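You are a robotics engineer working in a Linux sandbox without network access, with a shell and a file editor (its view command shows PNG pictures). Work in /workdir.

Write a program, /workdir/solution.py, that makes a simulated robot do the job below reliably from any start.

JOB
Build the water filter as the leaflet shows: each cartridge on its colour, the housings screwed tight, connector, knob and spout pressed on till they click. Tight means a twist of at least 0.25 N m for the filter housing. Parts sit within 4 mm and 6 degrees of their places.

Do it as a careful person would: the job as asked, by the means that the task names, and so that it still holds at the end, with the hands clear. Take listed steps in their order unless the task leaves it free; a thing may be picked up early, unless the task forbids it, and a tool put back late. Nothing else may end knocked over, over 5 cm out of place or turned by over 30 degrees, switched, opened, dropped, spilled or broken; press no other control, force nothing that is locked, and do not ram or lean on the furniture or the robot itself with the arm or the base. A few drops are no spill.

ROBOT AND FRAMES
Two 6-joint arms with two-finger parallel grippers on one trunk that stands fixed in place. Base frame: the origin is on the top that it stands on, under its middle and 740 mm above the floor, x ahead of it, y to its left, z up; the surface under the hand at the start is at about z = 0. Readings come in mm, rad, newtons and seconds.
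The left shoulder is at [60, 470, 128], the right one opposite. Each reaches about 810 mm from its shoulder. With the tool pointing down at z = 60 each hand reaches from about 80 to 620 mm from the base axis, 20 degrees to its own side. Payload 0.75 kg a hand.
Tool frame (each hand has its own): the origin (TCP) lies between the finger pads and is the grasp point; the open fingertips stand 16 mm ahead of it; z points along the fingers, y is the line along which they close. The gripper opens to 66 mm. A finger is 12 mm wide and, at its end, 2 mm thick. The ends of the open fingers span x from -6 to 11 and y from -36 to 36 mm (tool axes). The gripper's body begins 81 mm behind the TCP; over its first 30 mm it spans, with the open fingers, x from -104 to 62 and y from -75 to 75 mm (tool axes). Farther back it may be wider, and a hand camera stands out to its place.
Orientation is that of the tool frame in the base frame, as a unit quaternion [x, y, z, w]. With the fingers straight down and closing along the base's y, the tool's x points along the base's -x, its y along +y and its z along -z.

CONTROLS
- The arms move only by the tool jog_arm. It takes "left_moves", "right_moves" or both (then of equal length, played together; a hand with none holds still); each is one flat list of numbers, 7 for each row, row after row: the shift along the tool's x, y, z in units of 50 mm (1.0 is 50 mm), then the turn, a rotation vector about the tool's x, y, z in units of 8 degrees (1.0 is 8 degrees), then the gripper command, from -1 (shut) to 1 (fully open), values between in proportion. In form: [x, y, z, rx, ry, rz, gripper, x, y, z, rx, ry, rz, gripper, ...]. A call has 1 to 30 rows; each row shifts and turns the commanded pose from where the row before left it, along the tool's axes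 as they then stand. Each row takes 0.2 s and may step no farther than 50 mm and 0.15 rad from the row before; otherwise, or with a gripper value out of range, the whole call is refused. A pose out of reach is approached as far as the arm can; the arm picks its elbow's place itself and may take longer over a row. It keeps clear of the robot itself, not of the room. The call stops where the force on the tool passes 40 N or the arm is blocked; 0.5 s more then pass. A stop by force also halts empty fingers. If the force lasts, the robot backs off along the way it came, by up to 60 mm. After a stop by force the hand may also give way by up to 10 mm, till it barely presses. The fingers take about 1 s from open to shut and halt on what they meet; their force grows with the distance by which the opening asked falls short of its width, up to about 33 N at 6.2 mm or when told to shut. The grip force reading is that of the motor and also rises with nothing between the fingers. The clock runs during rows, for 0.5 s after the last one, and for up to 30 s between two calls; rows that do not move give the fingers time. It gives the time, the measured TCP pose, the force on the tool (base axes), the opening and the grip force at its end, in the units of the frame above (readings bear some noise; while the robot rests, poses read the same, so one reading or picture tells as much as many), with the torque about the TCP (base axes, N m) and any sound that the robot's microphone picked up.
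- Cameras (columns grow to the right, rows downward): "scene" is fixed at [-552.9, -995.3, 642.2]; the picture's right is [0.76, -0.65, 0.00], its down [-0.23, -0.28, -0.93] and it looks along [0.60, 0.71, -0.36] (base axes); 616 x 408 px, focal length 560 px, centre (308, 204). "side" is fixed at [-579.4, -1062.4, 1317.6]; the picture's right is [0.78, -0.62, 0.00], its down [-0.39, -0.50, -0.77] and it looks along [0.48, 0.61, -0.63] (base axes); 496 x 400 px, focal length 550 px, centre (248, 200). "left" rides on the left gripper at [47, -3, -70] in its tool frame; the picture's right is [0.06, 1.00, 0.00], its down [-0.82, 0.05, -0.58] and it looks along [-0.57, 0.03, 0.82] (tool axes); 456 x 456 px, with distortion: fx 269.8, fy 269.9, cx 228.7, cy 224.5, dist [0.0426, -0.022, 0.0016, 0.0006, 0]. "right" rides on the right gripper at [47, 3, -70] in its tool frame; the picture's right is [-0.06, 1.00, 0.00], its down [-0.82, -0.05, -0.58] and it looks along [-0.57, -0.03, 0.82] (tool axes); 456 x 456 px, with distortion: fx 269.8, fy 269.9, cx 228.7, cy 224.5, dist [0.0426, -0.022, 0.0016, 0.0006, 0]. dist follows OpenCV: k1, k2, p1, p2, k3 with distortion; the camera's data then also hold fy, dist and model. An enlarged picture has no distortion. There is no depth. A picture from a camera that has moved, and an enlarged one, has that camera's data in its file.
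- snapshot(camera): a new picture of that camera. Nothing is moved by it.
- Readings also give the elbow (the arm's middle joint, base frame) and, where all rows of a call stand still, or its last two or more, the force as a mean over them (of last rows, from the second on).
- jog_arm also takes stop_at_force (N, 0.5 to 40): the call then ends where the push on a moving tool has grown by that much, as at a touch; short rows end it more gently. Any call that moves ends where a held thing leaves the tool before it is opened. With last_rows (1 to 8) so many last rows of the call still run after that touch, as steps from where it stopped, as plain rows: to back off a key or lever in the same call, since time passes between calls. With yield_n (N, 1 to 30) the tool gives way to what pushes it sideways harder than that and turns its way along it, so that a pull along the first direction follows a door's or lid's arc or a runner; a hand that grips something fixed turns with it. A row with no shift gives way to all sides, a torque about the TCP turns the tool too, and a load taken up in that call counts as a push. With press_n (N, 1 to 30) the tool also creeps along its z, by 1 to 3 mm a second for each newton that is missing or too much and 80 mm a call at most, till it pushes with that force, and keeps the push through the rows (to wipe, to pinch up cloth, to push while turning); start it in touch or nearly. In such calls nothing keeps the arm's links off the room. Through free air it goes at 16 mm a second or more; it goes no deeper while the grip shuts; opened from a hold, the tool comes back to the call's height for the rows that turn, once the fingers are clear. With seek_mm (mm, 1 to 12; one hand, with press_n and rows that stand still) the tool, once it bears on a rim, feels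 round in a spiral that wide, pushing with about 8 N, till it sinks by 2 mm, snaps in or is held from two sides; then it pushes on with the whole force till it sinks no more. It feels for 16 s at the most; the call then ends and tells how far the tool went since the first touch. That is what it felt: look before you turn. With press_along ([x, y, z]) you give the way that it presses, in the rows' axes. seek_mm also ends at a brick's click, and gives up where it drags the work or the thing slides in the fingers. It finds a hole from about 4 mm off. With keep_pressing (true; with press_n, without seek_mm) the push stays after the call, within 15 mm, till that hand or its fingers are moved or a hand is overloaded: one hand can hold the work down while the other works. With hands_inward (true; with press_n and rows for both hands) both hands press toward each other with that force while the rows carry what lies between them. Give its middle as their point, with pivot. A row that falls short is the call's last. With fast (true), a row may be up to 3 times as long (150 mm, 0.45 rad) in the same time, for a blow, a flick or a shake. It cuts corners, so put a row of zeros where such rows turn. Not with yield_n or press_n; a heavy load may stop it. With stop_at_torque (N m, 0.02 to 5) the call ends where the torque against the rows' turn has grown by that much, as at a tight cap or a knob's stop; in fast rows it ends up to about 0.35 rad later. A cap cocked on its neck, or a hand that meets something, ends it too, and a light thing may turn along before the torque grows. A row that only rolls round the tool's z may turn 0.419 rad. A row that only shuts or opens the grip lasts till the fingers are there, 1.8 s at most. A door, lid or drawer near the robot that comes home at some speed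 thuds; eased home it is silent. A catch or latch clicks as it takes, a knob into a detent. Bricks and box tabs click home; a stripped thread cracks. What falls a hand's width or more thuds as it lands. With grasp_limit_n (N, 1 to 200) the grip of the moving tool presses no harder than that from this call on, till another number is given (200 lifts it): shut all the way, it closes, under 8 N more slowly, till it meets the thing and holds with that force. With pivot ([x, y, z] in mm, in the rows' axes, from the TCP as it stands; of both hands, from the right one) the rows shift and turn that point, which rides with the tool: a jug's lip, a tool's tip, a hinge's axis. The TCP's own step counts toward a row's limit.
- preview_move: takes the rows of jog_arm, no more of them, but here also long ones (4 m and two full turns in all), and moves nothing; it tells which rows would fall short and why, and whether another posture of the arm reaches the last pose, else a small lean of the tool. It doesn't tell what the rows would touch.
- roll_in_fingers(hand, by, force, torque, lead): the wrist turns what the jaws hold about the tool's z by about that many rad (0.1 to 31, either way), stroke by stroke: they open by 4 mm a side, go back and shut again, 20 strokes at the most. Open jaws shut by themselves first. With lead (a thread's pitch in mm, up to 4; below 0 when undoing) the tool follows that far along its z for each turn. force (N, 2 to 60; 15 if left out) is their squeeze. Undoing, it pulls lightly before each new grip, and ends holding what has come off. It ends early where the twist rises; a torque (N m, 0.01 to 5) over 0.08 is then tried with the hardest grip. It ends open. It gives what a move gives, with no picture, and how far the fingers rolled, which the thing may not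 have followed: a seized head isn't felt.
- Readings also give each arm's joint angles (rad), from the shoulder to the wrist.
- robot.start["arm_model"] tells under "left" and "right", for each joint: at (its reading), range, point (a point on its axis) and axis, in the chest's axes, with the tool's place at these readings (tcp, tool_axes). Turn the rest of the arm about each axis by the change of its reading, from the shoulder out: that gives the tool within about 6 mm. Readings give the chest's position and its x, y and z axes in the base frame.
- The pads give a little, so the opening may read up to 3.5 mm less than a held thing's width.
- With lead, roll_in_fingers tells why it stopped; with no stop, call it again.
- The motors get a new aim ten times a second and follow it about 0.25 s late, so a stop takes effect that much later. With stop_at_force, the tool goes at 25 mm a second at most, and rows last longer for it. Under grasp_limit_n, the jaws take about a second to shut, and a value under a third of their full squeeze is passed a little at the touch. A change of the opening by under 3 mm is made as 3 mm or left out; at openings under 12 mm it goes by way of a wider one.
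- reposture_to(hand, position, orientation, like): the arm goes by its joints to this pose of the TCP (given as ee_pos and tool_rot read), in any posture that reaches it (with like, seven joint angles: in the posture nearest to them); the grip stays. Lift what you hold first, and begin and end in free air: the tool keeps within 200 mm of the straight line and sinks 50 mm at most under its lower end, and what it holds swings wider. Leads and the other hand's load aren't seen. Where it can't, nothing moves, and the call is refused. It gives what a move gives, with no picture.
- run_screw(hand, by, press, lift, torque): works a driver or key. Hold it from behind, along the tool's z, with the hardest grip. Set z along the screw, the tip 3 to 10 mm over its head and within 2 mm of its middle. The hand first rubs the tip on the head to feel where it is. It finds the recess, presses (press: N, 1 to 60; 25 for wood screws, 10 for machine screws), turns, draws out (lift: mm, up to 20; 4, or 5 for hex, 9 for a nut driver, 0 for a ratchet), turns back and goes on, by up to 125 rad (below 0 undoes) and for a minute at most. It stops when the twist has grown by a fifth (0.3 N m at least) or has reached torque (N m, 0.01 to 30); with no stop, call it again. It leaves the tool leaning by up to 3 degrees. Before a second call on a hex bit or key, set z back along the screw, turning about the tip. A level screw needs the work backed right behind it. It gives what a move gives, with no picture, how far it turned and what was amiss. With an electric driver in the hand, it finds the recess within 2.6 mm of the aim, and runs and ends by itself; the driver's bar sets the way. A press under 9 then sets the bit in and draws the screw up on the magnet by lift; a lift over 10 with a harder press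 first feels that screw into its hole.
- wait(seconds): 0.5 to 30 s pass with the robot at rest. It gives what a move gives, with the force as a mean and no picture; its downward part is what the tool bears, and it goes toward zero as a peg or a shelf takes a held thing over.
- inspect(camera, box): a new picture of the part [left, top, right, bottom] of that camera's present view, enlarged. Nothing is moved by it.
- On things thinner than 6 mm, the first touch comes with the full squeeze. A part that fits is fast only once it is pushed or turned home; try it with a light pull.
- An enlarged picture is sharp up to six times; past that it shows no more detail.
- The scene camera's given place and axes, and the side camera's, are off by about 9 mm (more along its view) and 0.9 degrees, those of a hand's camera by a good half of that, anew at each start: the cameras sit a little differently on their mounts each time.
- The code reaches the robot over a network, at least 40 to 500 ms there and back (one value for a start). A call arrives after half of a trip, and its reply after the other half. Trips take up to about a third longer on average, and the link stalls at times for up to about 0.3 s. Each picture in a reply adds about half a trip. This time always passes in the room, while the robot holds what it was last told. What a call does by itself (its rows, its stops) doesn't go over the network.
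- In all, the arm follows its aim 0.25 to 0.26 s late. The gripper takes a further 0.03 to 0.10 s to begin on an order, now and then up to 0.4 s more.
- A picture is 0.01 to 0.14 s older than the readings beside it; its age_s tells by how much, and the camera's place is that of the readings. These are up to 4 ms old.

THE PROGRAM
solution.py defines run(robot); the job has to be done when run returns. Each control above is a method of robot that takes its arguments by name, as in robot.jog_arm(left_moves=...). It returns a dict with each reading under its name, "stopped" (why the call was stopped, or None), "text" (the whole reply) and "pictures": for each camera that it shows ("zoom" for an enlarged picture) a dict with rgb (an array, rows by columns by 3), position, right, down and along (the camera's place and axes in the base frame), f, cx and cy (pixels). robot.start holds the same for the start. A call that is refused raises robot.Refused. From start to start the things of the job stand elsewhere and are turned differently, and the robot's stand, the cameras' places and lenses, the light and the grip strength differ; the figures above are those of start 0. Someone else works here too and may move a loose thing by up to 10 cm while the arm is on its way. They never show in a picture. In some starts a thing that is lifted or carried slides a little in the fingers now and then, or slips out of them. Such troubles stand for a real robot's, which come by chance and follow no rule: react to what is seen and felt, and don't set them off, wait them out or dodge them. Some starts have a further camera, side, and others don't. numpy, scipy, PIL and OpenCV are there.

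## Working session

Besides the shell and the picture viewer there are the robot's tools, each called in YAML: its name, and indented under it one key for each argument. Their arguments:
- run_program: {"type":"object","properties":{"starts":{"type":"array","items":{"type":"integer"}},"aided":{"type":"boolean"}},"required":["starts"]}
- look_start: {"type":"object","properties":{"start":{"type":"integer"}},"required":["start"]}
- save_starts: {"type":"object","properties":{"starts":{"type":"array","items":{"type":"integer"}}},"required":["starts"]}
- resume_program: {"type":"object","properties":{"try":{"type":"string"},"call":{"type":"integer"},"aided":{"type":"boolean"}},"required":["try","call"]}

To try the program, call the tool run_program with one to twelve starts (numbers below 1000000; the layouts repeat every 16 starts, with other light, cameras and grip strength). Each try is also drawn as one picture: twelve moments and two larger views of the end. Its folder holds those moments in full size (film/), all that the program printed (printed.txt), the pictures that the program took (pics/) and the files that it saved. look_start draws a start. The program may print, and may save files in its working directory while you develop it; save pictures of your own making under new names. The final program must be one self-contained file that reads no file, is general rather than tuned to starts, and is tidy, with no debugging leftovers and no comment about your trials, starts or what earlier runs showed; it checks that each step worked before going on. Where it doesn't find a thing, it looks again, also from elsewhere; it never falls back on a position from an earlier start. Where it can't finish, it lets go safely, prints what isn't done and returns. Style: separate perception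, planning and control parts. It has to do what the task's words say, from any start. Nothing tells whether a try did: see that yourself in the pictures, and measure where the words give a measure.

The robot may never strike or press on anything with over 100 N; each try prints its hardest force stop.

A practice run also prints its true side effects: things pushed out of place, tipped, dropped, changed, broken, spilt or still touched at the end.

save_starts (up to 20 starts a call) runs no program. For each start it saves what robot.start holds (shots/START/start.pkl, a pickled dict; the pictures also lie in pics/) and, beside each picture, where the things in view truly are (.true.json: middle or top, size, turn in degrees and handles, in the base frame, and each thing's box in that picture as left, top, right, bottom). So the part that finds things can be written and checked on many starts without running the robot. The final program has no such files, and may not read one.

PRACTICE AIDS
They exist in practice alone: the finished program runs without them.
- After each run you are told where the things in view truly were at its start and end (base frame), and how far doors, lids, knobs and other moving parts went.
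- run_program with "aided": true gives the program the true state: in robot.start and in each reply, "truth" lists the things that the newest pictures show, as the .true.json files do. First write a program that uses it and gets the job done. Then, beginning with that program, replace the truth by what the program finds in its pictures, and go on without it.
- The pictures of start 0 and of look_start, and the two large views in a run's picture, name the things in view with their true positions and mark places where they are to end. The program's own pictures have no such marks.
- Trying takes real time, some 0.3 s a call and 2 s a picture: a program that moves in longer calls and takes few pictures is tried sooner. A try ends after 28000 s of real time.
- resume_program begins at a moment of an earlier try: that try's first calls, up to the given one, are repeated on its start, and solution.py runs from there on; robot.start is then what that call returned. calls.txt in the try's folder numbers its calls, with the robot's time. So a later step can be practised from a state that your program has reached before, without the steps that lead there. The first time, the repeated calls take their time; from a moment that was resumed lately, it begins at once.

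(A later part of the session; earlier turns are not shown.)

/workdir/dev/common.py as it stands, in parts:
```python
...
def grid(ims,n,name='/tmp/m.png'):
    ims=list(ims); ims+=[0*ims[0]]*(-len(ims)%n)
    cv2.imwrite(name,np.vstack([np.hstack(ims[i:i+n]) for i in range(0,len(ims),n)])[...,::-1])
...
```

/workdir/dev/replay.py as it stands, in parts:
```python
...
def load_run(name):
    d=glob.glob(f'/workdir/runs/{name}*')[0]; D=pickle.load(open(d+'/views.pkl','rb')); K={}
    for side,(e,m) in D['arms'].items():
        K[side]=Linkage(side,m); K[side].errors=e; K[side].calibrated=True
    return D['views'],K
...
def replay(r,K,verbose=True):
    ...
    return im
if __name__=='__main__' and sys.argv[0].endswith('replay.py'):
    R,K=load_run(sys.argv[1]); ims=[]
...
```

```bash
cd /workdir; grep -a "^!" runs/039_start34/trace.txt | tail -22 | cut -c1-210; echo; grep -a "^!" runs/039_start37/trace.txt | sed -n '30,200p' | cut -c1-190; cd dev; cat > a_tmp.py <<'E'
exec(open('replay.py').read())
ims=[]
for run,n in (('039_start37',72),('039_start37',134),('039_start37',138),('039_start42',73),('039_start44',100),('039_start43',118)):
    R,K=load_run(run); im=cv2.resize(replay(R[n],K),(456,456)); cv2.putText(im,run[-2:]+' #%d'%n,(4,18),0,.6,(255,255,0),2); ims.append(im)
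grid(ims,3)
E
python3 a_tmp.py
```

```text
!   enter True left -0.6 push 8 call 699
!   seated #78 True 0.48 vs 0.48 [-0.   0.1 -0.3] [-0.1  0.1  0. ] TRUE [304.  71.  99.] y-169 t0 z[48.0, 150.0]
!   STOPPED jog_arm stopped in row 20 (left hand): the torque grew by the amount asked; the commanded pose is now the measured one call 752
! STEP 9 call 760 t 1085 real 1573
!  plan flow knob at [120. -76.] R slope 90 cost 0.9   
!   picked w26.6 grip 33.3
!   HEARD snap call 821
!   enter True left -1.1 push 15 call 821
! STEP 10 call 829 t 1168 real 1686
!  plan hose connector at [463. -31.] L slope 30 cost 2.9 f  
!    track #85 False 0.00/0.00/144 d[0. 0. 0.] r[0. 0. 0.] at [461.7 -31.1   9.2] TRUE [425.  67.  10.] y-30 t90 z[-1.0, 20.0]
! TROUBLE hose connector: it has gone from its place call 844
!  plan hose connector at [431.  58.] L slope 30 cost 1.8   
!   picked w17.4 grip 32.7
!   HEARD snap call 901
!   enter True left -0.8 push 14 call 901
! STEP 11 call 908 t 1290 real 1845
!  plan filter spout at [ 363. -308.] R slope 75 cost 0.8 f  
!   picked w8.8 grip 32.9
!   HEARD snap call 968
!   enter True left -5.2 push 15 call 968
! END call 975 t 1376 real 1959

!   enter True left -2.6 push 10 call 423
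!   seated #60 True 0.67 vs 0.17 [ 0.  -0.3 -2.7] [-0.2  0.2  0. ] TRUE [282. 133.  82.] y86 t0 z[34.0, 129.0]
! STEP 6 call 431 t 538 real 796
!  plan filter housing at [ 248. -386.] R slope 30 cost 0.9 f  
!   picked w54.1 grip 28.7
!   enter False left 14.9 push 13 call 482
!   enter False left 14.3 push 13 call 508
!   enter False left 13.5 push 14 call 536
!   enter False left 36.6 push 12 call 560
!   enter False left 36.5 push 12 call 561
!   enter False left 36.5 push 12 call 562
!   enter False left 36.5 push 12 call 563
! TROUBLE filter housing: it doesn't go into its place call 573
!    track_load #71 False 0.33/0.00/129 0.29/0.00/147 0.34/0.00/126 0.29/0.00/130 0.29/0.00/132 0.27/0.00/121 0.26/0.00/151 d[0. 0. 0.] r[0. 0. 0.] at [377.6 -22.7  66.2] TRUE [395.   6.  65
!  plan filter housing at [380. -20.] R slope 20 cost 0.9 f  
!    track #72 False 0.13/0.21/178 0.14/0.34/151 0.11/0.35/171 d[0. 0. 0.] r[0. 0. 0.] at [380.  -20.   28.5] TRUE [397.   9.  28.] y149 t90 z[-11.0, 66.0]
! TROUBLE filter housing: it has gone from its place call 600
!  plan filter housing at [398.  11.] R slope 30 cost 0.6 f  
!   picked w54.1 grip 29.0
!   enter False left 15.2 push 12 call 661
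!    track_base #80 False 0.05/0.51/54 d[0. 0. 0.] r[0. 0. 0.] at [237.6  86.8  30. ] TRUE [238.  82.  29.] y48 t0 z[0.0, 58.0]
!   enter False left 17.8 push 13 call 680
!    track_base #81 False 0.08/0.57/54 d[0. 0. 0.] r[0. 0. 0.] at [237.6  86.8  30. ] TRUE [238.  82.  29.] y48 t0 z[0.0, 58.0]
!   enter False left 17.8 push 13 call 681
!    track_base #82 False 0.07/0.57/54 d[0. 0. 0.] r[0. 0. 0.] at [237.6  86.8  30. ] TRUE [238.  82.  29.] y48 t0 z[0.0, 58.0]
!   enter False left 17.8 push 13 call 682
!    track_base #83 False 0.04/0.58/53 d[0. 0. 0.] r[0. 0. 0.] at [237.6  86.8  30. ] TRUE [238.  82.  29.] y48 t0 z[0.0, 58.0]
!   enter False left 17.8 push 13 call 683
!    track_base #84 False 0.07/0.58/54 d[0. 0. 0.] r[0. 0. 0.] at [237.6  86.8  30. ] TRUE [238.  82.  29.] y48 t0 z[0.0, 58.0]
!   enter False left 17.8 push 13 call 684
!    track_base #85 False 0.08/0.58/55 d[0. 0. 0.] r[0. 0. 0.] at [237.6  86.8  30. ] TRUE [238.  82.  29.] y48 t0 z[0.0, 58.0]
!   enter False left 17.8 push 13 call 685
! TROUBLE filter housing: it doesn't go into its place call 695
!    track_load #86 False 0.30/0.00/142 0.24/0.00/134 0.26/0.00/145 0.23/0.00/150 0.28/0.00/165 0.27/0.00/161 0.22/0.00/147 d[0. 0. 0.] r[0. 0. 0.] at [408.   36.2  66.2] TRUE [416.  49.  66
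!  plan filter housing at [410.  40.] R slope 20 cost 0.9 f  
!   picked w54.1 grip 29.0
!   enter True left 2.7 push 8 call 777
!   seated #91 True 0.54 vs 0.54 [-0.   0.7 -1.2] [-0.5 -0.  -0. ] TRUE [224.  67.  99.] y-8 t0 z[48.0, 150.0]
!   STOPPED jog_arm stopped in row 19 (left hand): the torque grew by the amount asked; the commanded pose is now the measured one call 825
! STEP 7 call 833 t 996 real 1557
!  plan filter housing at [ 189. -167.] R slope 20 cost 0.9 f  
!   picked w53.4 grip 28.3
!   enter True left -0.3 push 7 call 885
!   seated #97 True 0.46 vs 0.46 [ 0.1  0.4 -0.8] [-0.5 -0.2 -0. ] TRUE [168.   4.  99.] y-57 t0 z[48.0, 150.0]
!   STOPPED jog_arm stopped in row 19 (left hand): the torque grew by the amount asked; the commanded pose is now the measured one call 935
! STEP 8 call 943 t 1154 real 1804
!  plan filter housing at [ 384. -185.] R slope 20 cost 4.5   STAGE [350. -65.   0.] up 1
!   picked w53.9 grip 28.2
!  plan filter housing at [350. -65.] L slope 30 cost 0.6 f  
!   picked w54.1 grip 28.9
!    track_load #104 False 0.37/0.00/184 0.35/0.00/186 0.22/0.00/189 0.25/0.00/153 0.24/0.00/152 0.22/0.00/141 0.35/0.00/186 d[0. 0. 0.] r[0. 0. 0.] at [285.6 129.1 237.2] TRUE [285. 128. 23
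!   enter True left -1.0 push 8 call 1045
!   seated #106 True 0.41 vs 0.42 [-0.4  0.2 -1.4] [-0.3 -0.3  0. ] TRUE [281. 130.  99.] y-72 t0 z[48.0, 150.0]
!   STOPPED jog_arm stopped in row 19 (left hand): the torque grew by the amount asked; the commanded pose is now the measured one call 1097
! STEP 9 call 1105 t 1370 real 2098
!  plan flow knob at [ 468. -380.] R slope 90 cost 4.1   STAGE [335.  -5.   0.] up 1
!   picked w26.7 grip 28.7
!  plan flow knob at [335.  -5.] L slope 90 cost 0.9   
!   picked w26.7 grip 29.1
!   HEARD snap call 1205
!   enter True left -2.7 push 19 call 1205
! STEP 10 call 1213 t 1492 real 2249
!  plan hose connector at [ 460. -309.] R slope 40 cost 1.6   
!   picked w17.4 grip 29.0
!   HEARD snap call 1261
!   enter True left -0.3 push 17 call 1261
! STEP 11 call 1268 t 1556 real 2343
!  plan filter spout at [ 327. -315.] R slope 15 cost 7.0  PASS 
!    track #120 False 0.81/0.13/58 d[0. 0. 0.] r[0. 0. 0.] at [ 328.6 -313.2  119.2] TRUE [ 322. -324.   85.] y-30 t3 z[4.0, 167.0]
! TROUBLE filter spout: it has gone from its place call 1282
!  plan filter spout at [ 328. -315.] R slope 15 cost 6.6  PASS 
!    track #125 False 0.78/0.12/58 d[0. 0. 0.] r[0. 0. 0.] at [ 329.5 -311.4  119.1] TRUE [ 322. -324.   85.] y-30 t3 z[4.0, 167.0]
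! TROUBLE filter spout: it has gone from its place call 1308
!  plan filter spout at [ 327. -315.] R slope 15 cost 6.7  PASS 
!    track #130 False 0.91/0.13/58 d[0. 0. 0.] r[0. 0. 0.] at [ 329.4 -311.4  119.4] TRUE [ 322. -324.   85.] y-30 t3 z[4.0, 167.0]
! TROUBLE filter spout: it has gone from its place call 1335
!  plan filter spout at [ 327. -315.] R slope 15 cost 6.5  PASS 
!    track #134 False 0.66/0.24/54 d[0. 0. 0.] r[0. 0. 0.] at [ 327.3 -315.3  119.7] TRUE [ 322. -324.   85.] y-30 t3 z[4.0, 167.0]
! TROUBLE filter spout: it has gone from its place call 1350
!  plan filter spout at [ 327. -315.] R slope 15 cost 7.0  PASS 
!    track #138 False 0.76/0.20/43 d[0. 0. 0.] r[0. 0. 0.] at [ 327.4 -315.   119.6] TRUE [ 322. -324.   85.] y-30 t3 z[4.0, 167.0]
! TROUBLE filter spout: it has gone from its place call 1365
!  plan filter spout at [ 327. -315.] R slope 15 cost 6.8  PASS 
!    track #142 False 0.73/0.20/43 d[0. 0. 0.] r[0. 0. 0.] at [ 327.5 -315.1  119.7] TRUE [ 322. -324.   85.] y-30 t3 z[4.0, 167.0]
! TROUBLE filter spout: it has gone from its place call 1380
!  plan filter spout at [ 327. -315.] R slope 15 cost 7.0  PASS 
!    track #147 False 0.84/0.13/57 d[0. 0. 0.] r[0. 0. 0.] at [ 327.6 -314.7  119.6] TRUE [ 322. -324.   85.] y-30 t3 z[4.0, 167.0]
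! TROUBLE filter spout: it has gone from its place call 1406
! GIVEN UP the filter spout didn't get into its place
[('track', False)]
[('track', False)]
[('track', False)]
[('track', False)]
[('track', False)]
[('track', False)]
```

View /tmp/m.png

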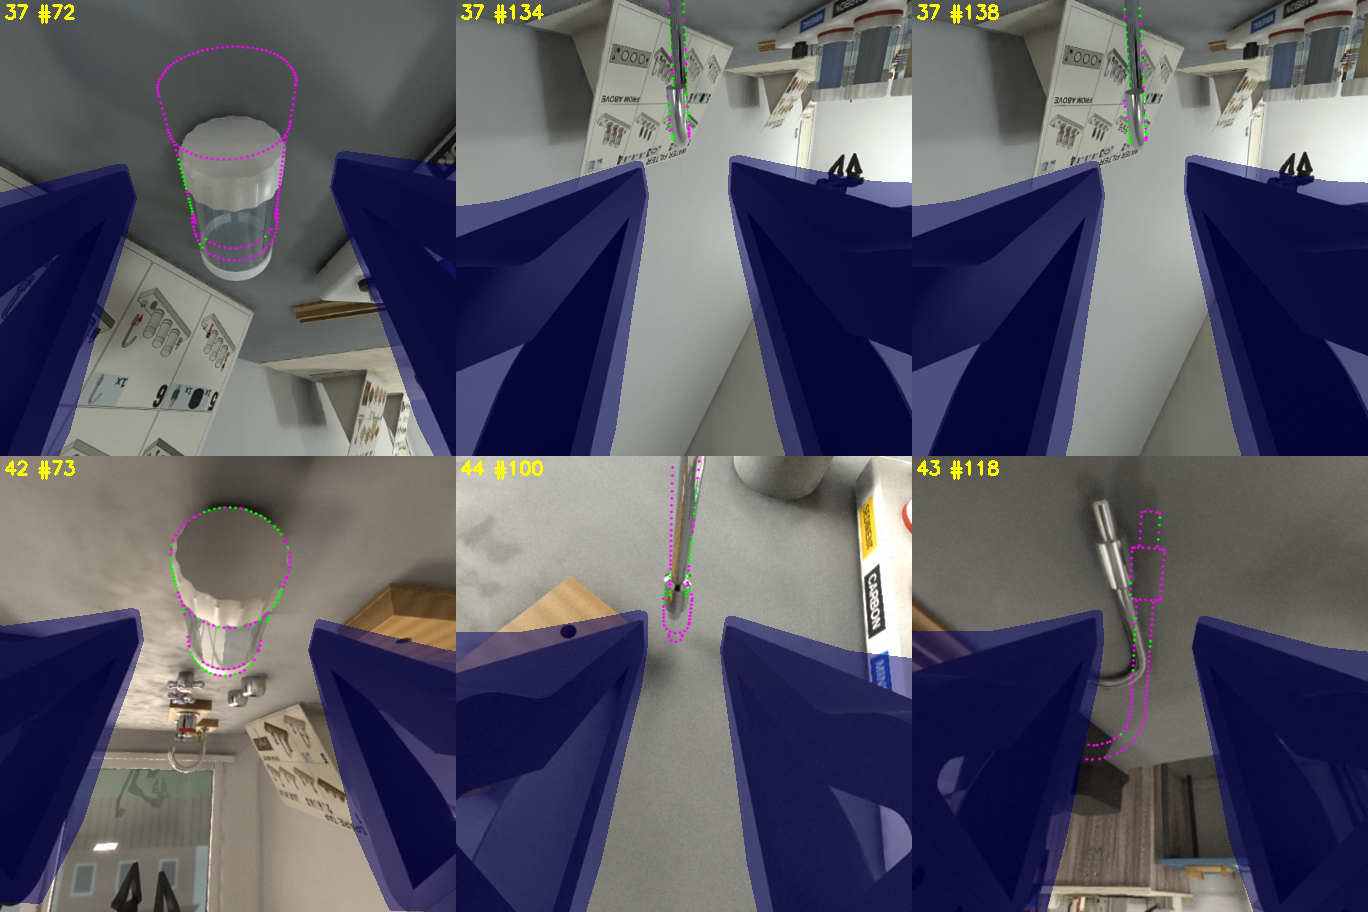

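```bash
cd /workdir; awk '/STEP 6 /{f=1} f{print} /gone from/{if(f)exit}' runs/039_start37/trace.txt | cut -c1-250 | head -110
```

```text
! STEP 6 call 431 t 538 real 796
!  plan filter housing at [ 248. -386.] R slope 30 cost 0.9 f  
  > pick 431
  > approach 431
   track #61 True 0.68/0.62/164 0.12/0.62/152 0.08/0.52/187 0.15/0.43/175 0.17/0.44/191 d[-0.4  0.8 -0.1] r[0.2 0.1 0.1] at [ 247.5 -385.3   26.4] TRUE [ 247. -386.   28.] y-150 t90 z[-11.0, 66.0]
      435 adv16.0 left70.8 off0.6 tw0.4 push-12(2) lag1.1 lat1 w66.0
      436 adv16.0 left54.4 off0.8 tw0.6 push1(3) lag0.7 lat2 w66.0
      437 adv9.0 left45.5 off0.4 tw0.4 push0(3) lag0.8 lat1 w66.0
      438 adv4.1 left41.4 off0.6 tw0.4 push-0(3) lag0.8 lat1 w66.0
      439 adv1.9 left38.8 off0.7 tw0.5 push0(3) lag0.1 lat1 w66.0
      440 adv1.5 left37.8 off0.4 tw0.4 push-0(3) lag0.6 lat1 w66.0
   track #62 True 0.53/0.55/229 d[-0.1  0.2 -0.3] r[-0.2 -0.1 -0. ] at [ 247.4 -385.1   26.4] TRUE [ 247. -386.   28.] y-150 t90 z[-11.0, 66.0]
      442 adv7.0 left30.9 off0.7 tw0.2 push0(3) lag0.6 lat1 w66.0
      443 adv7.0 left23.6 off0.5 tw0.4 push0(3) lag0.3 lat1 w66.0
      444 adv7.0 left16.6 off0.6 tw0.4 push0(4) lag0.3 lat1 w66.0
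      445 adv7.0 left9.8 off0.2 tw0.3 push1(4) lag0.5 lat2 w66.0
      446 adv5.4 left5.0 off0.3 tw0.5 push-0(3) lag1.0 lat1 w66.0
      447 adv2.7 left2.4 off0.3 tw0.4 push0(4) lag1.2 lat2 w66.0
      448 adv1.5 left-0.2 off0.6 tw0.4 push0(4) lag0.1 lat0 w66.0
      450 adv7.0 left41.4 off3.7 tw1.2 push-9(5) lag4.1 lat0 w54.1
      451 adv9.9 left32.8 off1.5 tw0.3 push-9(5) lag5.4 lat1 w54.1
      452 adv16.8 left16.6 off0.7 tw0.2 push-0(5) lag6.0 lat1 w54.1
      453 adv16.6 left-0.9 off0.7 tw0.3 push0(6) lag5.0 lat1 w54.1
!   picked w54.1 grip 28.7
  > insert 453
  > hover 453
   track_base #63 True 0.74/0.62/111 0.78/0.63/116 d[0.8 0.4 1.3] r[ 0.1 -0.2 -0.1] at [238.4  86.7  30.1] TRUE [238.  85.  29.] y48 t0 z[0.0, 58.0]
   track_load #63 True 0.29/0.00/175 0.40/0.00/189 0.26/0.00/156 0.30/0.00/113 0.47/0.00/102 0.47/0.00/100 0.41/0.00/189 d[ 13.6   0.4 -10. ] r[-0.4 -0.6 -0.7] at [225.6  69.5 256.7] TRUE [226.  68. 239.] y-8 t1 z[188.0, 291.0]
      457 adv14.0 left142.0 off0.2 tw0.5 push-13(1) lag-11.0 lat4 w54.1
      458 adv14.0 left128.0 off0.5 tw0.5 push0(1) lag-11.1 lat5 w54.1
      459 adv14.0 left118.3 off0.9 tw0.4 push1(2) lag-6.8 lat1 w54.1
      460 adv14.0 left104.4 off1.1 tw0.6 push0(2) lag-6.7 lat1 w54.1
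      461 adv9.3 left96.0 off0.2 tw0.2 push-0(1) lag-5.8 lat1 w54.1
      462 adv4.7 left90.8 off0.6 tw0.2 push0(2) lag-6.3 lat0 w54.1
      463 adv1.8 left88.8 off0.9 tw0.3 push1(3) lag-6.5 lat1 w54.1
      464 adv1.5 left87.9 off1.1 tw0.3 push-1(1) lag-5.9 lat0 w54.1
      465 adv12.0 left76.0 off1.4 tw0.3 push1(2) lag-5.8 lat1 w54.1
      466 adv12.0 left63.5 off0.7 tw0.3 push0(2) lag-6.3 lat0 w54.1
      467 adv12.0 left51.9 off0.7 tw0.3 push-0(2) lag-5.9 lat1 w54.1
      468 adv12.0 left39.6 off0.2 tw0.3 push-0(2) lag-6.2 lat0 w54.1
      469 adv6.9 left32.5 off0.4 tw0.5 push-0(2) lag-6.4 lat2 w54.1
      470 adv3.0 left29.0 off0.2 tw0.4 push0(2) lag-6.9 lat1 w54.1
      471 adv1.5 left28.0 off0.5 tw0.4 push-1(1) lag-6.4 lat1 w54.1
      472 adv1.5 left24.5 off0.9 tw0.3 push-0(1) lag-8.4 lat4 w54.1
      473 adv6.8 left18.3 off0.8 tw0.3 push1(3) lag-7.8 lat1 w54.1
      474 adv3.4 left16.3 off1.3 tw0.5 push1(3) lag-6.4 lat3 w54.1
      475 adv2.3 left16.3 off1.5 tw0.7 push2(4) lag-4.0 lat1 w54.1
      476 adv2.3 left16.3 off1.5 tw0.7 push5(6) lag-1.7 lat1 w54.1
      477 adv2.3 left16.3 off1.5 tw0.7 push6(8) lag0.6 lat4 w54.1
      478 adv2.3 left16.3 off1.5 tw0.8 push7(8) lag2.9 lat7 w54.1
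      479 adv2.3 left16.3 off1.4 tw0.8 push10(11) lag5.2 lat3 w54.1
      480 adv2.3 left16.3 off1.3 tw0.7 push11(13) lag7.5 lat3 w54.1
      481 adv2.3 left16.2 off1.3 tw0.5 push13(14) lag9.8 lat2 w54.1
   track_base #64 True 0.71/0.64/34 d[-0.8  0.3  0.2] r[0.1 0.  0. ] at [237.6  87.   30.3] TRUE [238.  85.  29.] y48 t0 z[0.0, 58.0]
   track_load #64 True 0.42/0.00/123 0.50/0.00/124 0.50/0.00/124 0.47/0.00/136 0.42/0.00/135 0.47/0.00/128 0.41/0.00/129 d[-1.2 -0.5  0. ] r[ 0.4 -0.9  0.6] at [223.9  71.8 115.1] TRUE [224.  70.  99.] y-8 t0 z[48.0, 150.0]
  > enter 482
!   enter False left 14.9 push 13 call 482
      483 adv5.2 left5.2 off0.1 tw0.8 push-26(-12) lag-4.6 lat3 w54.1
      484 adv5.2 left5.2 off0.1 tw0.9 push-22(-8) lag0.6 lat7 w54.1
      485 adv5.2 left5.2 off0.1 tw0.9 push-16(-2) lag5.8 lat4 w54.1
      486 adv5.2 left5.1 off0.1 tw0.9 push-13(1) lag10.9 lat8 w54.1
      487 adv5.1 left5.1 off0.1 tw0.9 push-10(4) lag16.0 lat12 w54.1
      488 adv5.1 left3.9 off4.3 tw1.1 push-10(4) lag19.9 lat9 w54.1
      489 adv2.3 left16.5 off4.6 tw0.9 push-3(-2) lag-17.4 lat6 w54.1
      490 adv2.4 left16.4 off4.6 tw0.7 push-1(1) lag-15.1 lat6 w54.1
      491 adv2.3 left16.2 off3.3 tw0.7 push-0(1) lag-12.9 lat3 w54.1
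      492 adv2.2 left15.1 off0.6 tw0.5 push-0(2) lag-11.8 lat2 w54.1
      493 adv1.6 left14.9 off0.1 tw0.4 push-0(2) lag-10.4 lat3 w54.1
      494 adv1.5 left14.8 off0.7 tw0.5 push2(4) lag-8.9 lat2 w54.1
      495 adv1.5 left14.8 off1.1 tw0.7 push3(5) lag-7.4 lat3 w54.1
      496 adv1.5 left14.8 off1.1 tw0.7 push3(5) lag-5.9 lat6 w54.1
      497 adv1.5 left14.9 off1.0 tw0.3 push2(4) lag-4.3 lat10 w54.1
      498 adv1.5 left14.9 off1.0 tw0.3 push5(7) lag-2.8 lat4 w54.1
      499 adv1.5 left14.9 off1.1 tw0.4 push6(8) lag-1.3 lat7 w54.1
      500 adv1.5 left14.8 off1.0 tw0.3 push6(8) lag0.2 lat6 w54.1
      501 adv1.5 left14.8 off1.2 tw0.5 push8(9) lag1.7 lat7 w54.1
      502 adv1.5 left14.7 off1.3 tw0.7 push8(10) lag3.1 lat3 w54.1
      503 adv1.5 left14.7 off1.3 tw0.8 push9(11) lag4.6 lat6 w54.1
      504 adv1.5 left14.6 off1.2 tw0.5 push10(12) lag6.0 lat11 w54.1
      505 adv1.5 left14.6 off1.0 tw0.5 push10(11) lag7.5 lat9 w54.1
      506 adv1.5 left14.6 off1.0 tw0.5 push11(13) lag9.0 lat4 w54.1
      507 adv1.5 left14.6 off1.0 tw0.5 push13(14) lag10.5 lat3 w54.1
   track_base #65 True 0.58/0.60/48 d[ 0.1 -0.1 -0.1] r[ 0.  0. -0.] at [237.7  86.9  30.3] TRUE [238.  85.  29.] y48 t0 z[0.0, 58.0]
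   track_load #65 True 0.53/0.00/127 0.55/0.00/125 0.51/0.00/131 0.46/0.00/144 0.46/0.00/144 0.42/0.00/132 0.36/0.00/149 d[-0.7 -0.2 -0.7] r[ 0.1 -1.   0.2] at [223.9  71.9 114.5] TRUE [224.  71.  99.] y-7 t0 z[48.0, 150.0]
  > enter 508
!   enter False left 14.3 push 13 call 508
      509 adv5.8 left5.8 off1.9 tw0.7 push-24(-10) lag-4.7 lat6 w54.1
      510 adv5.8 left5.5 off1.3 tw1.5 push-20(-6) lag0.8 lat4 w54.1
      511 adv5.5 left5.5 off1.3 tw1.3 push-15(-1) lag6.2 lat4 w54.1
      512 adv5.5 left4.9 off0.8 tw0.7 push-14(-0) lag11.1 lat4 w54.1
      513 adv4.9 left4.0 off3.4 tw0.7 push-11(3) lag15.1 lat4 w54.1
      514 adv2.2 left16.4 off4.2 tw0.8 push-2(-0) lag-12.6 lat6 w54.1
      515 adv2.4 left16.3 off4.9 tw0.8 push1(3) lag-10.3 lat3 w54.1
      516 adv2.3 left15.7 off2.2 tw0.6 push1(3) lag-8.6 lat4 w54.3
      517 adv2.0 left15.1 off1.7 tw0.5 push1(3) lag-7.2 lat5 w54.1
      518 adv1.6 left14.9 off1.2 tw0.5 push2(3) lag-5.8 lat3 w54.1
      519 adv1.5 left14.9 off0.7 tw0.4 push2(4) lag-4.3 lat1 w54.1
      520 adv1.5 left14.2 off1.7 tw0.6 push3(4) lag-3.4 lat2 w54.1
      521 adv1.5 left14.1 off2.3 tw0.8 push4(5) lag-2.0 lat5 w54.1
      522 adv1.5 left14.0 off2.3 tw0.8 push6(7) lag-0.6 lat4 w54.1
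      523 adv1.5 left13.8 off2.0 tw0.5 push5(6) lag0.7 lat3 w54.1
      524 adv1.5 left13.8 off2.0 tw0.5 push5(6) lag2.2 lat3 w54.1
      525 adv1.5 left13.8 off2.0 tw0.6 push5(6) lag3.7 lat3 w54.1
      526 adv1.5 left13.8 off1.9 tw0.7 push7(9) lag5.2 lat3 w54.1
      527 adv1.5 left13.8 off1.8 tw0.7 push9(11) lag6.7 lat9 w54.1
      528 adv1.5 left13.8 off1.8 tw0.7 push9(10) lag8.2 lat9 w54.1
      529 adv1.5 left13.7 off2.1 tw0.5 push11(13) lag9.6 lat8 w54.1
      530 adv1.5 left13.7 off2.1 tw0.5 push10(12) lag11.1 lat8 w54.1
      531 adv1.5 left13.7 off2.1 tw0.5 push10(12) lag12.6 lat9 w54.1
      532 adv1.5 left13.7 off2.0 tw0.4 push11(13) lag14.1 lat6 w54.1
```

```bash
cd /workdir/dev; grep -a "track_load" ../runs/039_start32/trace.txt | tail -14 | cut -c1-240; grep -a "^!" ../runs/039_start32/trace.txt | tail -32 | cut -c1-200; cat > a_tmp.py <<'E'
exec(open('replay.py').read())
ims=[]
for run,n in (('039_start37',63),('039_start37',64),('039_start37',78),('039_start37',104),('039_start43',73),('039_start43',79)):
    R,K=load_run(run); r=R[n]; r['uses']=[u for u in r['uses'] if u[0]=='track_load'] ; im=cv2.resize(replay(r,K),(456,456)); cv2.putText(im,run[-2:]+' #%d'%n,(4,18),0,.6,(255,255,0),2); ims.append(im)
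grid(ims,3)
E
python3 a_tmp.py
```

```text
!    track_load #99 False 0.25/0.00/106 0.25/0.00/104 0.08/0.00/116 0.07/0.00/127 0.14/0.00/110 0.06/0.00/87 0.22/0.00/104 d[0. 0. 0.] r[0. 0. 0.] at [ 57.6 160.7 229.8] TRUE [ 54. 159. 231.] y-87 t3 z[178.0, 283.0]
!    track_load #100 False 0.17/0.00/71 0.21/0.00/76 0.09/0.00/42 0.01/0.00/38 0.00/0.00/0 0.00/0.00/0 0.25/0.00/76 d[0. 0. 0.] r[0. 0. 0.] at [ 57.6 156.1 109.1] TRUE [ 54. 154. 110.] y-87 t1 z[59.0, 161.0]
   track_load #105 True 0.36/0.00/236 0.53/0.00/237 0.37/0.00/251 0.20/0.00/268 0.26/0.00/270 0.24/0.00/210 0.54/0.00/239 d[-0.7 -1.  -2.5] r[-0.  -3.3 -0.1] at [206.9 236.6 206.4] TRUE [205. 234. 204.] y-63 t177 z[151.0, 257.0]
   track_load #106 True 0.47/0.00/240 0.49/0.00/241 0.23/0.00/241 0.20/0.00/283 0.23/0.00/293 0.19/0.00/248 0.44/0.00/237 d[0.2 0.5 0.2] r[ 0.  -0.1 -0.2] at [333.2  -5.3  67.5] TRUE [331.  -2.  73.] y47 t94 z[42.0, 105.0]
   track_load #109 True 0.26/0.00/235 0.52/0.00/236 0.27/0.00/241 0.20/0.00/273 0.22/0.00/271 0.31/0.00/206 0.48/0.00/240 d[-1.2 -1.7 -3.9] r[ 0.1 -3.4  0.7] at [207.1 233.6 210.2] TRUE [205. 231. 208.] y-75 t177 z[156.0, 261.0]
   track_load #110 True 0.47/0.00/237 0.50/0.00/239 0.24/0.00/243 0.21/0.00/280 0.18/0.00/292 0.15/0.00/268 0.48/0.00/238 d[-0.1  0.4 -0.1] r[ 0.  -0.6 -0.1] at [331.9  -7.2  67.5] TRUE [330.  -4.  73.] y-15 t93 z[37.0, 109.0]
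   track_load #113 True 0.31/0.00/275 0.47/0.00/278 0.23/0.00/214 0.30/0.00/167 0.35/0.00/161 0.31/0.00/175 0.39/0.00/282 d[-0.8  0.4 -2.7] r[-0.4 -1.1 -1. ] at [209.4 239.3 250.5] TRUE [205. 240. 249.] y35 t179 z[198.0, 301.0]
!    track_load #114 False 0.17/0.00/277 0.25/0.00/259 0.18/0.00/224 0.19/0.00/176 0.24/0.00/170 0.18/0.00/176 0.36/0.00/241 d[0. 0. 0.] r[0. 0. 0.] at [332.1 -62.9  65.9] TRUE [331. -62.  68.] y-146 t93 z[27.0, 110.0]
   track_load #117 True 0.20/0.00/151 0.22/0.00/160 0.40/0.00/122 0.29/0.00/123 0.40/0.00/98 0.43/0.00/97 0.34/0.00/133 d[15.7  1.5 -9. ] r[-0.3  0.5 -0.7] at [209.1 237.3 265.8] TRUE [206. 236. 248.] y6 t179 z[196.0, 300.0]
!    track_load #118 False 0.18/0.00/95 0.28/0.00/93 0.20/0.00/96 0.16/0.00/98 0.28/0.00/122 0.20/0.00/125 0.27/0.00/93 d[0. 0. 0.] r[0. 0. 0.] at [333.  -62.1  66.5] TRUE [339. -78.  65.] y-139 t98 z[19.0, 110.0]
   track_load #121 True 0.21/0.00/293 0.31/0.00/292 0.35/0.00/207 0.49/0.00/195 0.33/0.00/199 0.32/0.00/205 0.34/0.00/296 d[10.3  0.5 -2. ] r[-0.  -1.6 -0.3] at [207.3 234.8 258.8] TRUE [203. 234. 239.] y41 t179 z[188.0, 291.0]
!    track_load #122 False 0.25/0.00/200 0.30/0.00/196 0.27/0.00/212 0.26/0.00/210 0.25/0.00/203 0.24/0.00/152 0.28/0.00/197 d[0. 0. 0.] r[0. 0. 0.] at [331.9  -3.5  69.1] TRUE [339. -20.  68.] y-146 t92 z[28.0, 108.0]
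   track_load #125 True 0.28/0.00/143 0.33/0.00/136 0.22/0.00/127 0.31/0.00/125 0.48/0.00/100 0.22/0.00/107 0.40/0.00/154 d[15.2 -1.  -8.5] r[0.7 0.8 1.2] at [209.2 237.2 262.9] TRUE [206. 236. 245.] y12 t180 z[194.0, 296.0]
   track_load #126 True 0.26/0.00/97 0.50/0.00/106 0.28/0.00/93 0.34/0.00/98 0.42/0.00/82 0.33/0.00/93 0.48/0.00/112 d[-6.2  1.1  3. ] r[-0.5 -0.1 -0.9] at [338.6 -71.4  67.6] TRUE [342. -81.  68.] y-150 t89 z[29.0, 107.0]
!    track_load #99 False 0.25/0.00/106 0.25/0.00/104 0.08/0.00/116 0.07/0.00/127 0.14/0.00/110 0.06/0.00/87 0.22/0.00/104 d[0. 0. 0.] r[0. 0. 0.] at [ 57.6 160.7 229.8] TRUE [ 54. 159. 231.] y-87 t3 
!    track_base #100 False 0.00/0.00/0 d[0. 0. 0.] r[0. 0. 0.] at [151.1 206.2  29.3] TRUE [147. 206.  29.] y28 t0 z[0.0, 58.0]
!    track_load #100 False 0.17/0.00/71 0.21/0.00/76 0.09/0.00/42 0.01/0.00/38 0.00/0.00/0 0.00/0.00/0 0.25/0.00/76 d[0. 0. 0.] r[0. 0. 0.] at [ 57.6 156.1 109.1] TRUE [ 54. 154. 110.] y-87 t1 z[59.0,
!   enter True left -0.1 push 9 call 815
!   seated #101 True 0.40 vs 0.41 [ 0.   0.3 -1.5] [-0.3  0.2  0. ] TRUE [ 54. 157.  99.] y-88 t0 z[48.0, 150.0]
!   STOPPED jog_arm stopped in row 19 (left hand): the torque grew by the amount asked; the commanded pose is now the measured one call 865
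! STEP 8 call 873 t 1208 real 1706
!  plan filter housing at [ 136. -283.] R slope 10 cost 2.5 f  
!   picked w52.2 grip 29.1
! TROUBLE filter housing: it doesn't pass over the cartridge call 920
!  plan filter housing at [335.  -5.] R slope 10 cost 3.6 f  
!   picked w52.2 grip 29.6
! TROUBLE filter housing: it doesn't pass over the cartridge call 986
!  plan filter housing at [335.  -5.] L slope 20 cost 4.0 f  
!   picked w53.5 grip 29.1
! TROUBLE filter housing: it doesn't pass over the cartridge call 1055
!    track_load #114 False 0.17/0.00/277 0.25/0.00/259 0.18/0.00/224 0.19/0.00/176 0.24/0.00/170 0.18/0.00/176 0.36/0.00/241 d[0. 0. 0.] r[0. 0. 0.] at [332.1 -62.9  65.9] TRUE [331. -62.  68.] y-146 
!  plan filter housing at [335. -65.] L slope 30 cost 0.6 f  
!   picked w54.1 grip 28.8
! TROUBLE filter housing: it doesn't pass over the cartridge call 1113
!    track_load #118 False 0.18/0.00/95 0.28/0.00/93 0.20/0.00/96 0.16/0.00/98 0.28/0.00/122 0.20/0.00/125 0.27/0.00/93 d[0. 0. 0.] r[0. 0. 0.] at [333.  -62.1  66.5] TRUE [339. -78.  65.] y-139 t98 z
!  plan filter housing at [335. -65.] L slope 10 cost 1.7 f  
!   picked w53.5 grip 28.5
! TROUBLE filter housing: it doesn't pass over the cartridge call 1170
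!    track_load #122 False 0.25/0.00/200 0.30/0.00/196 0.27/0.00/212 0.26/0.00/210 0.25/0.00/203 0.24/0.00/152 0.28/0.00/197 d[0. 0. 0.] r[0. 0. 0.] at [331.9  -3.5  69.1] TRUE [339. -20.  68.] y-146 
!  plan filter housing at [335.  -5.] L slope 30 cost 2.1 f  
!   picked w54.1 grip 29.2
! TROUBLE filter housing: it doesn't pass over the cartridge call 1230
!  plan filter housing at [335. -65.] L slope 40 cost 2.2 f  
!    track #128 False 0.39/0.30/177 d[0. 0. 0.] r[0. 0. 0.] at [348.1 -71.   26.6] TRUE [346. -72.  28.] y-147 t90 z[-5.0, 60.0]
! TROUBLE filter housing: it has gone from its place call 1272
! GIVEN UP the filter housing didn't get into its place
[('track_load', True)]
[('track_load', True)]
[('track_load', True)]
[('track_load', False)]
[('track_load', False)]
[('track_load', False)]
```

View /tmp/m.png

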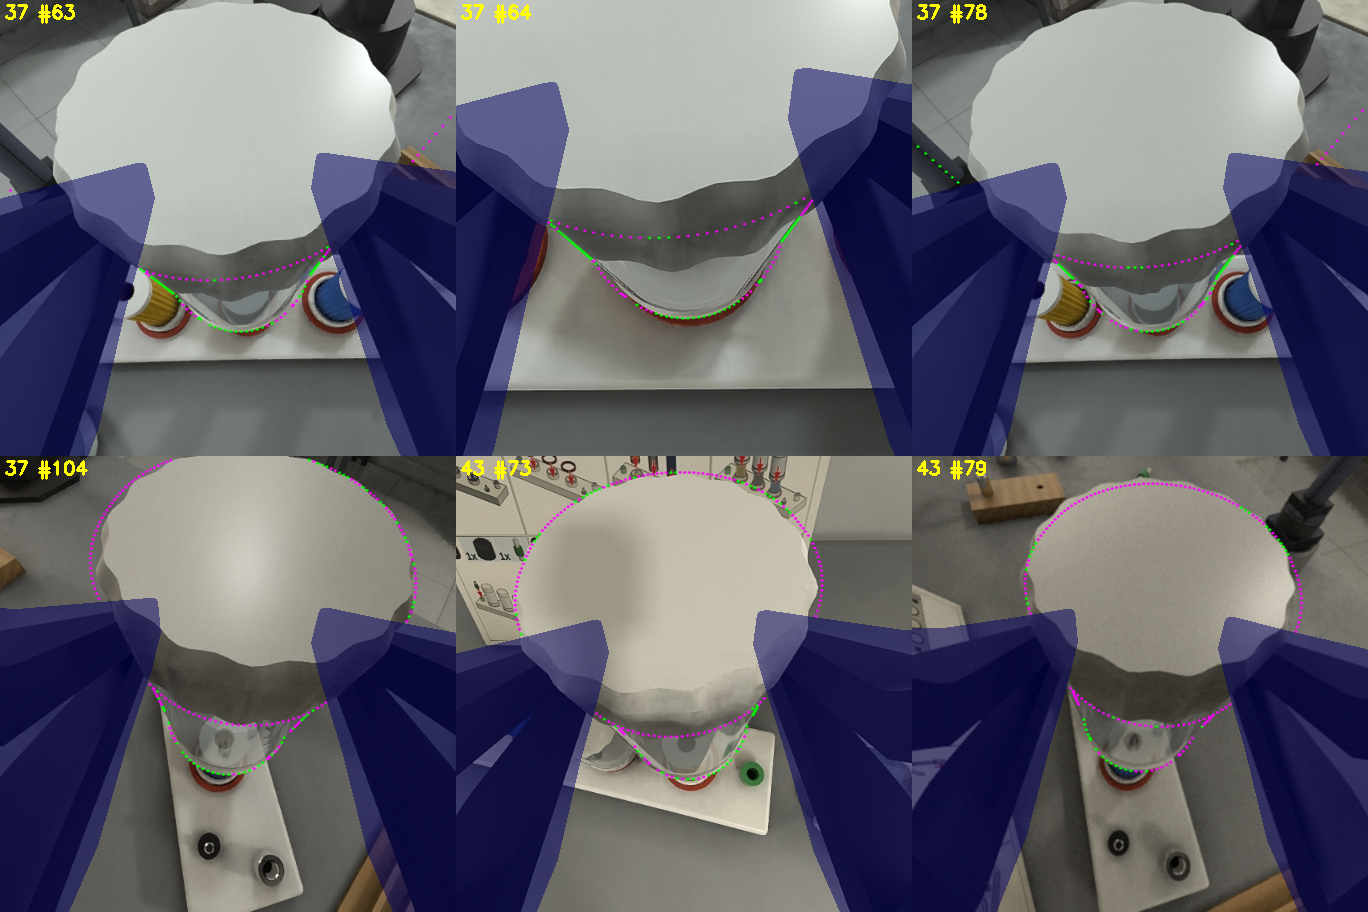

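```bash
cd /workdir/dev; grep -a "track #" ../runs/039_start32/trace.txt | tail -16 | cut -c1-240; cat > a_tmp.py <<'E'
exec(open('replay.py').read())
ims=[]
R,K=load_run('039_start32')
for n in (103,104,107,108,115,116):
    r=R[n]; im=cv2.resize(replay(r,K),(456,456)); cv2.putText(im,' #%d'%n,(4,18),0,.6,(255,255,0),2); ims.append(im)
grid(ims,3)
E
python3 a_tmp.py
```

```text
   track #97 True 0.74/0.60/87 0.47/0.46/144 0.77/0.60/88 d[ 7.7 -8.4 -3.8] r[-0.   0.2 -0.8] at [342.7 -72.7  24.9] TRUE [340. -70.  28.] y-90 t90 z[-5.0, 60.0]
   track #98 True 0.55/0.39/137 d[-0.1 -0.4  0.2] r[0.  0.1 0. ] at [342.6 -73.1  25.2] TRUE [340. -70.  28.] y-90 t90 z[-5.0, 60.0]
   track #103 True 0.40/0.53/160 0.10/0.22/176 0.10/0.25/157 0.16/0.26/140 0.09/0.40/204 d[ 3.7  6.6 -3.7] r[-0.1  0.1  0.5] at [ 140.1 -276.7   22.8] TRUE [ 141. -276.   28.] y56 t90 z[0.0, 56.0]
   track #104 True 0.32/0.55/254 d[0.3 0.  0.6] r[ 0.1 -0.1 -0.1] at [ 140.3 -276.6   23.3] TRUE [ 141. -276.   28.] y56 t90 z[0.0, 56.0]
   track #107 True 0.36/0.61/173 0.14/0.18/189 0.14/0.23/165 d[ 5.2 -0.4 -4.3] r[-0.1  0.   1.1] at [341.   -5.9  24.3] TRUE [338.  -2.  28.] y-29 t90 z[-4.0, 61.0]
   track #108 True 0.32/0.59/253 d[-0.2  0.3  0.1] r[ 0.1 -0.   0.1] at [340.8  -5.6  24.3] TRUE [338.  -2.  28.] y-29 t90 z[-4.0, 61.0]
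   track #111 True 0.47/0.55/181 0.16/0.12/199 0.14/0.27/171 d[ 5.3  0.5 -3.9] r[ 0.1 -0.  -0.4] at [340.   -4.3  24.5] TRUE [338.  -4.  28.] y-29 t90 z[-8.0, 64.0]
   track #112 True 0.44/0.52/254 d[-0.6  0.6  0.4] r[ 0.  -0.   0.2] at [339.6  -3.8  24.9] TRUE [338.  -4.  28.] y-29 t90 z[-8.0, 64.0]
   track #115 True 0.48/0.47/173 0.09/0.22/129 0.08/0.15/174 0.20/0.22/131 0.19/0.19/104 d[ 1.6 -2.1 -2.6] r[ 0.   0.  -0.5] at [337.  -66.9  25.9] TRUE [334. -67.  28.] y-149 t90 z[-11.0, 68.0]
   track #116 True 0.41/0.41/233 d[-0.2  0.2  0.5] r[ 0.1  0.1 -0.2] at [337.  -66.5  26.5] TRUE [334. -67.  28.] y-149 t90 z[-11.0, 68.0]
   track #119 True 0.54/0.52/182 0.09/0.34/153 0.14/0.29/183 0.13/0.37/181 0.11/0.36/269 d[  5.  -11.    0.4] r[ 0.3  0.2 -1.3] at [341.  -75.4  29.2] TRUE [344. -83.  28.] y-150 t90 z[-10.0, 66.0]
   track #120 True 0.49/0.50/262 d[ 0.4  0.1 -0.1] r[-0.1 -0.   0.1] at [341.2 -75.4  29.1] TRUE [344. -83.  28.] y-150 t90 z[-10.0, 66.0]
   track #123 True 0.53/0.43/142 0.12/0.10/216 0.12/0.09/169 d[ 10.6 -16.4  -2.1] r[ 0.2  0.1 -0.6] at [346.1 -21.1  26.6] TRUE [343. -22.  28.] y-149 t90 z[-10.0, 66.0]
   track #124 True 0.39/0.39/216 d[0.7 0.3 0.2] r[-0.3 -0.2  0.2] at [346.7 -20.9  26.5] TRUE [343. -22.  28.] y-149 t90 z[-10.0, 66.0]
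   track #127 True 0.58/0.30/116 0.07/0.26/119 0.07/0.16/138 0.08/0.06/156 0.04/0.03/153 d[14.6 -5.1 -2. ] r[0.2 0.1 2. ] at [348.1 -71.   26.6] TRUE [346. -72.  28.] y-147 t90 z[-5.0, 60.0]
!    track #128 False 0.39/0.30/177 d[0. 0. 0.] r[0. 0. 0.] at [348.1 -71.   26.6] TRUE [346. -72.  28.] y-147 t90 z[-5.0, 60.0]
[('track', True)]
[('track', True)]
[('track', True)]
[('track', True)]
[('track', True)]
[('track', True)]
```

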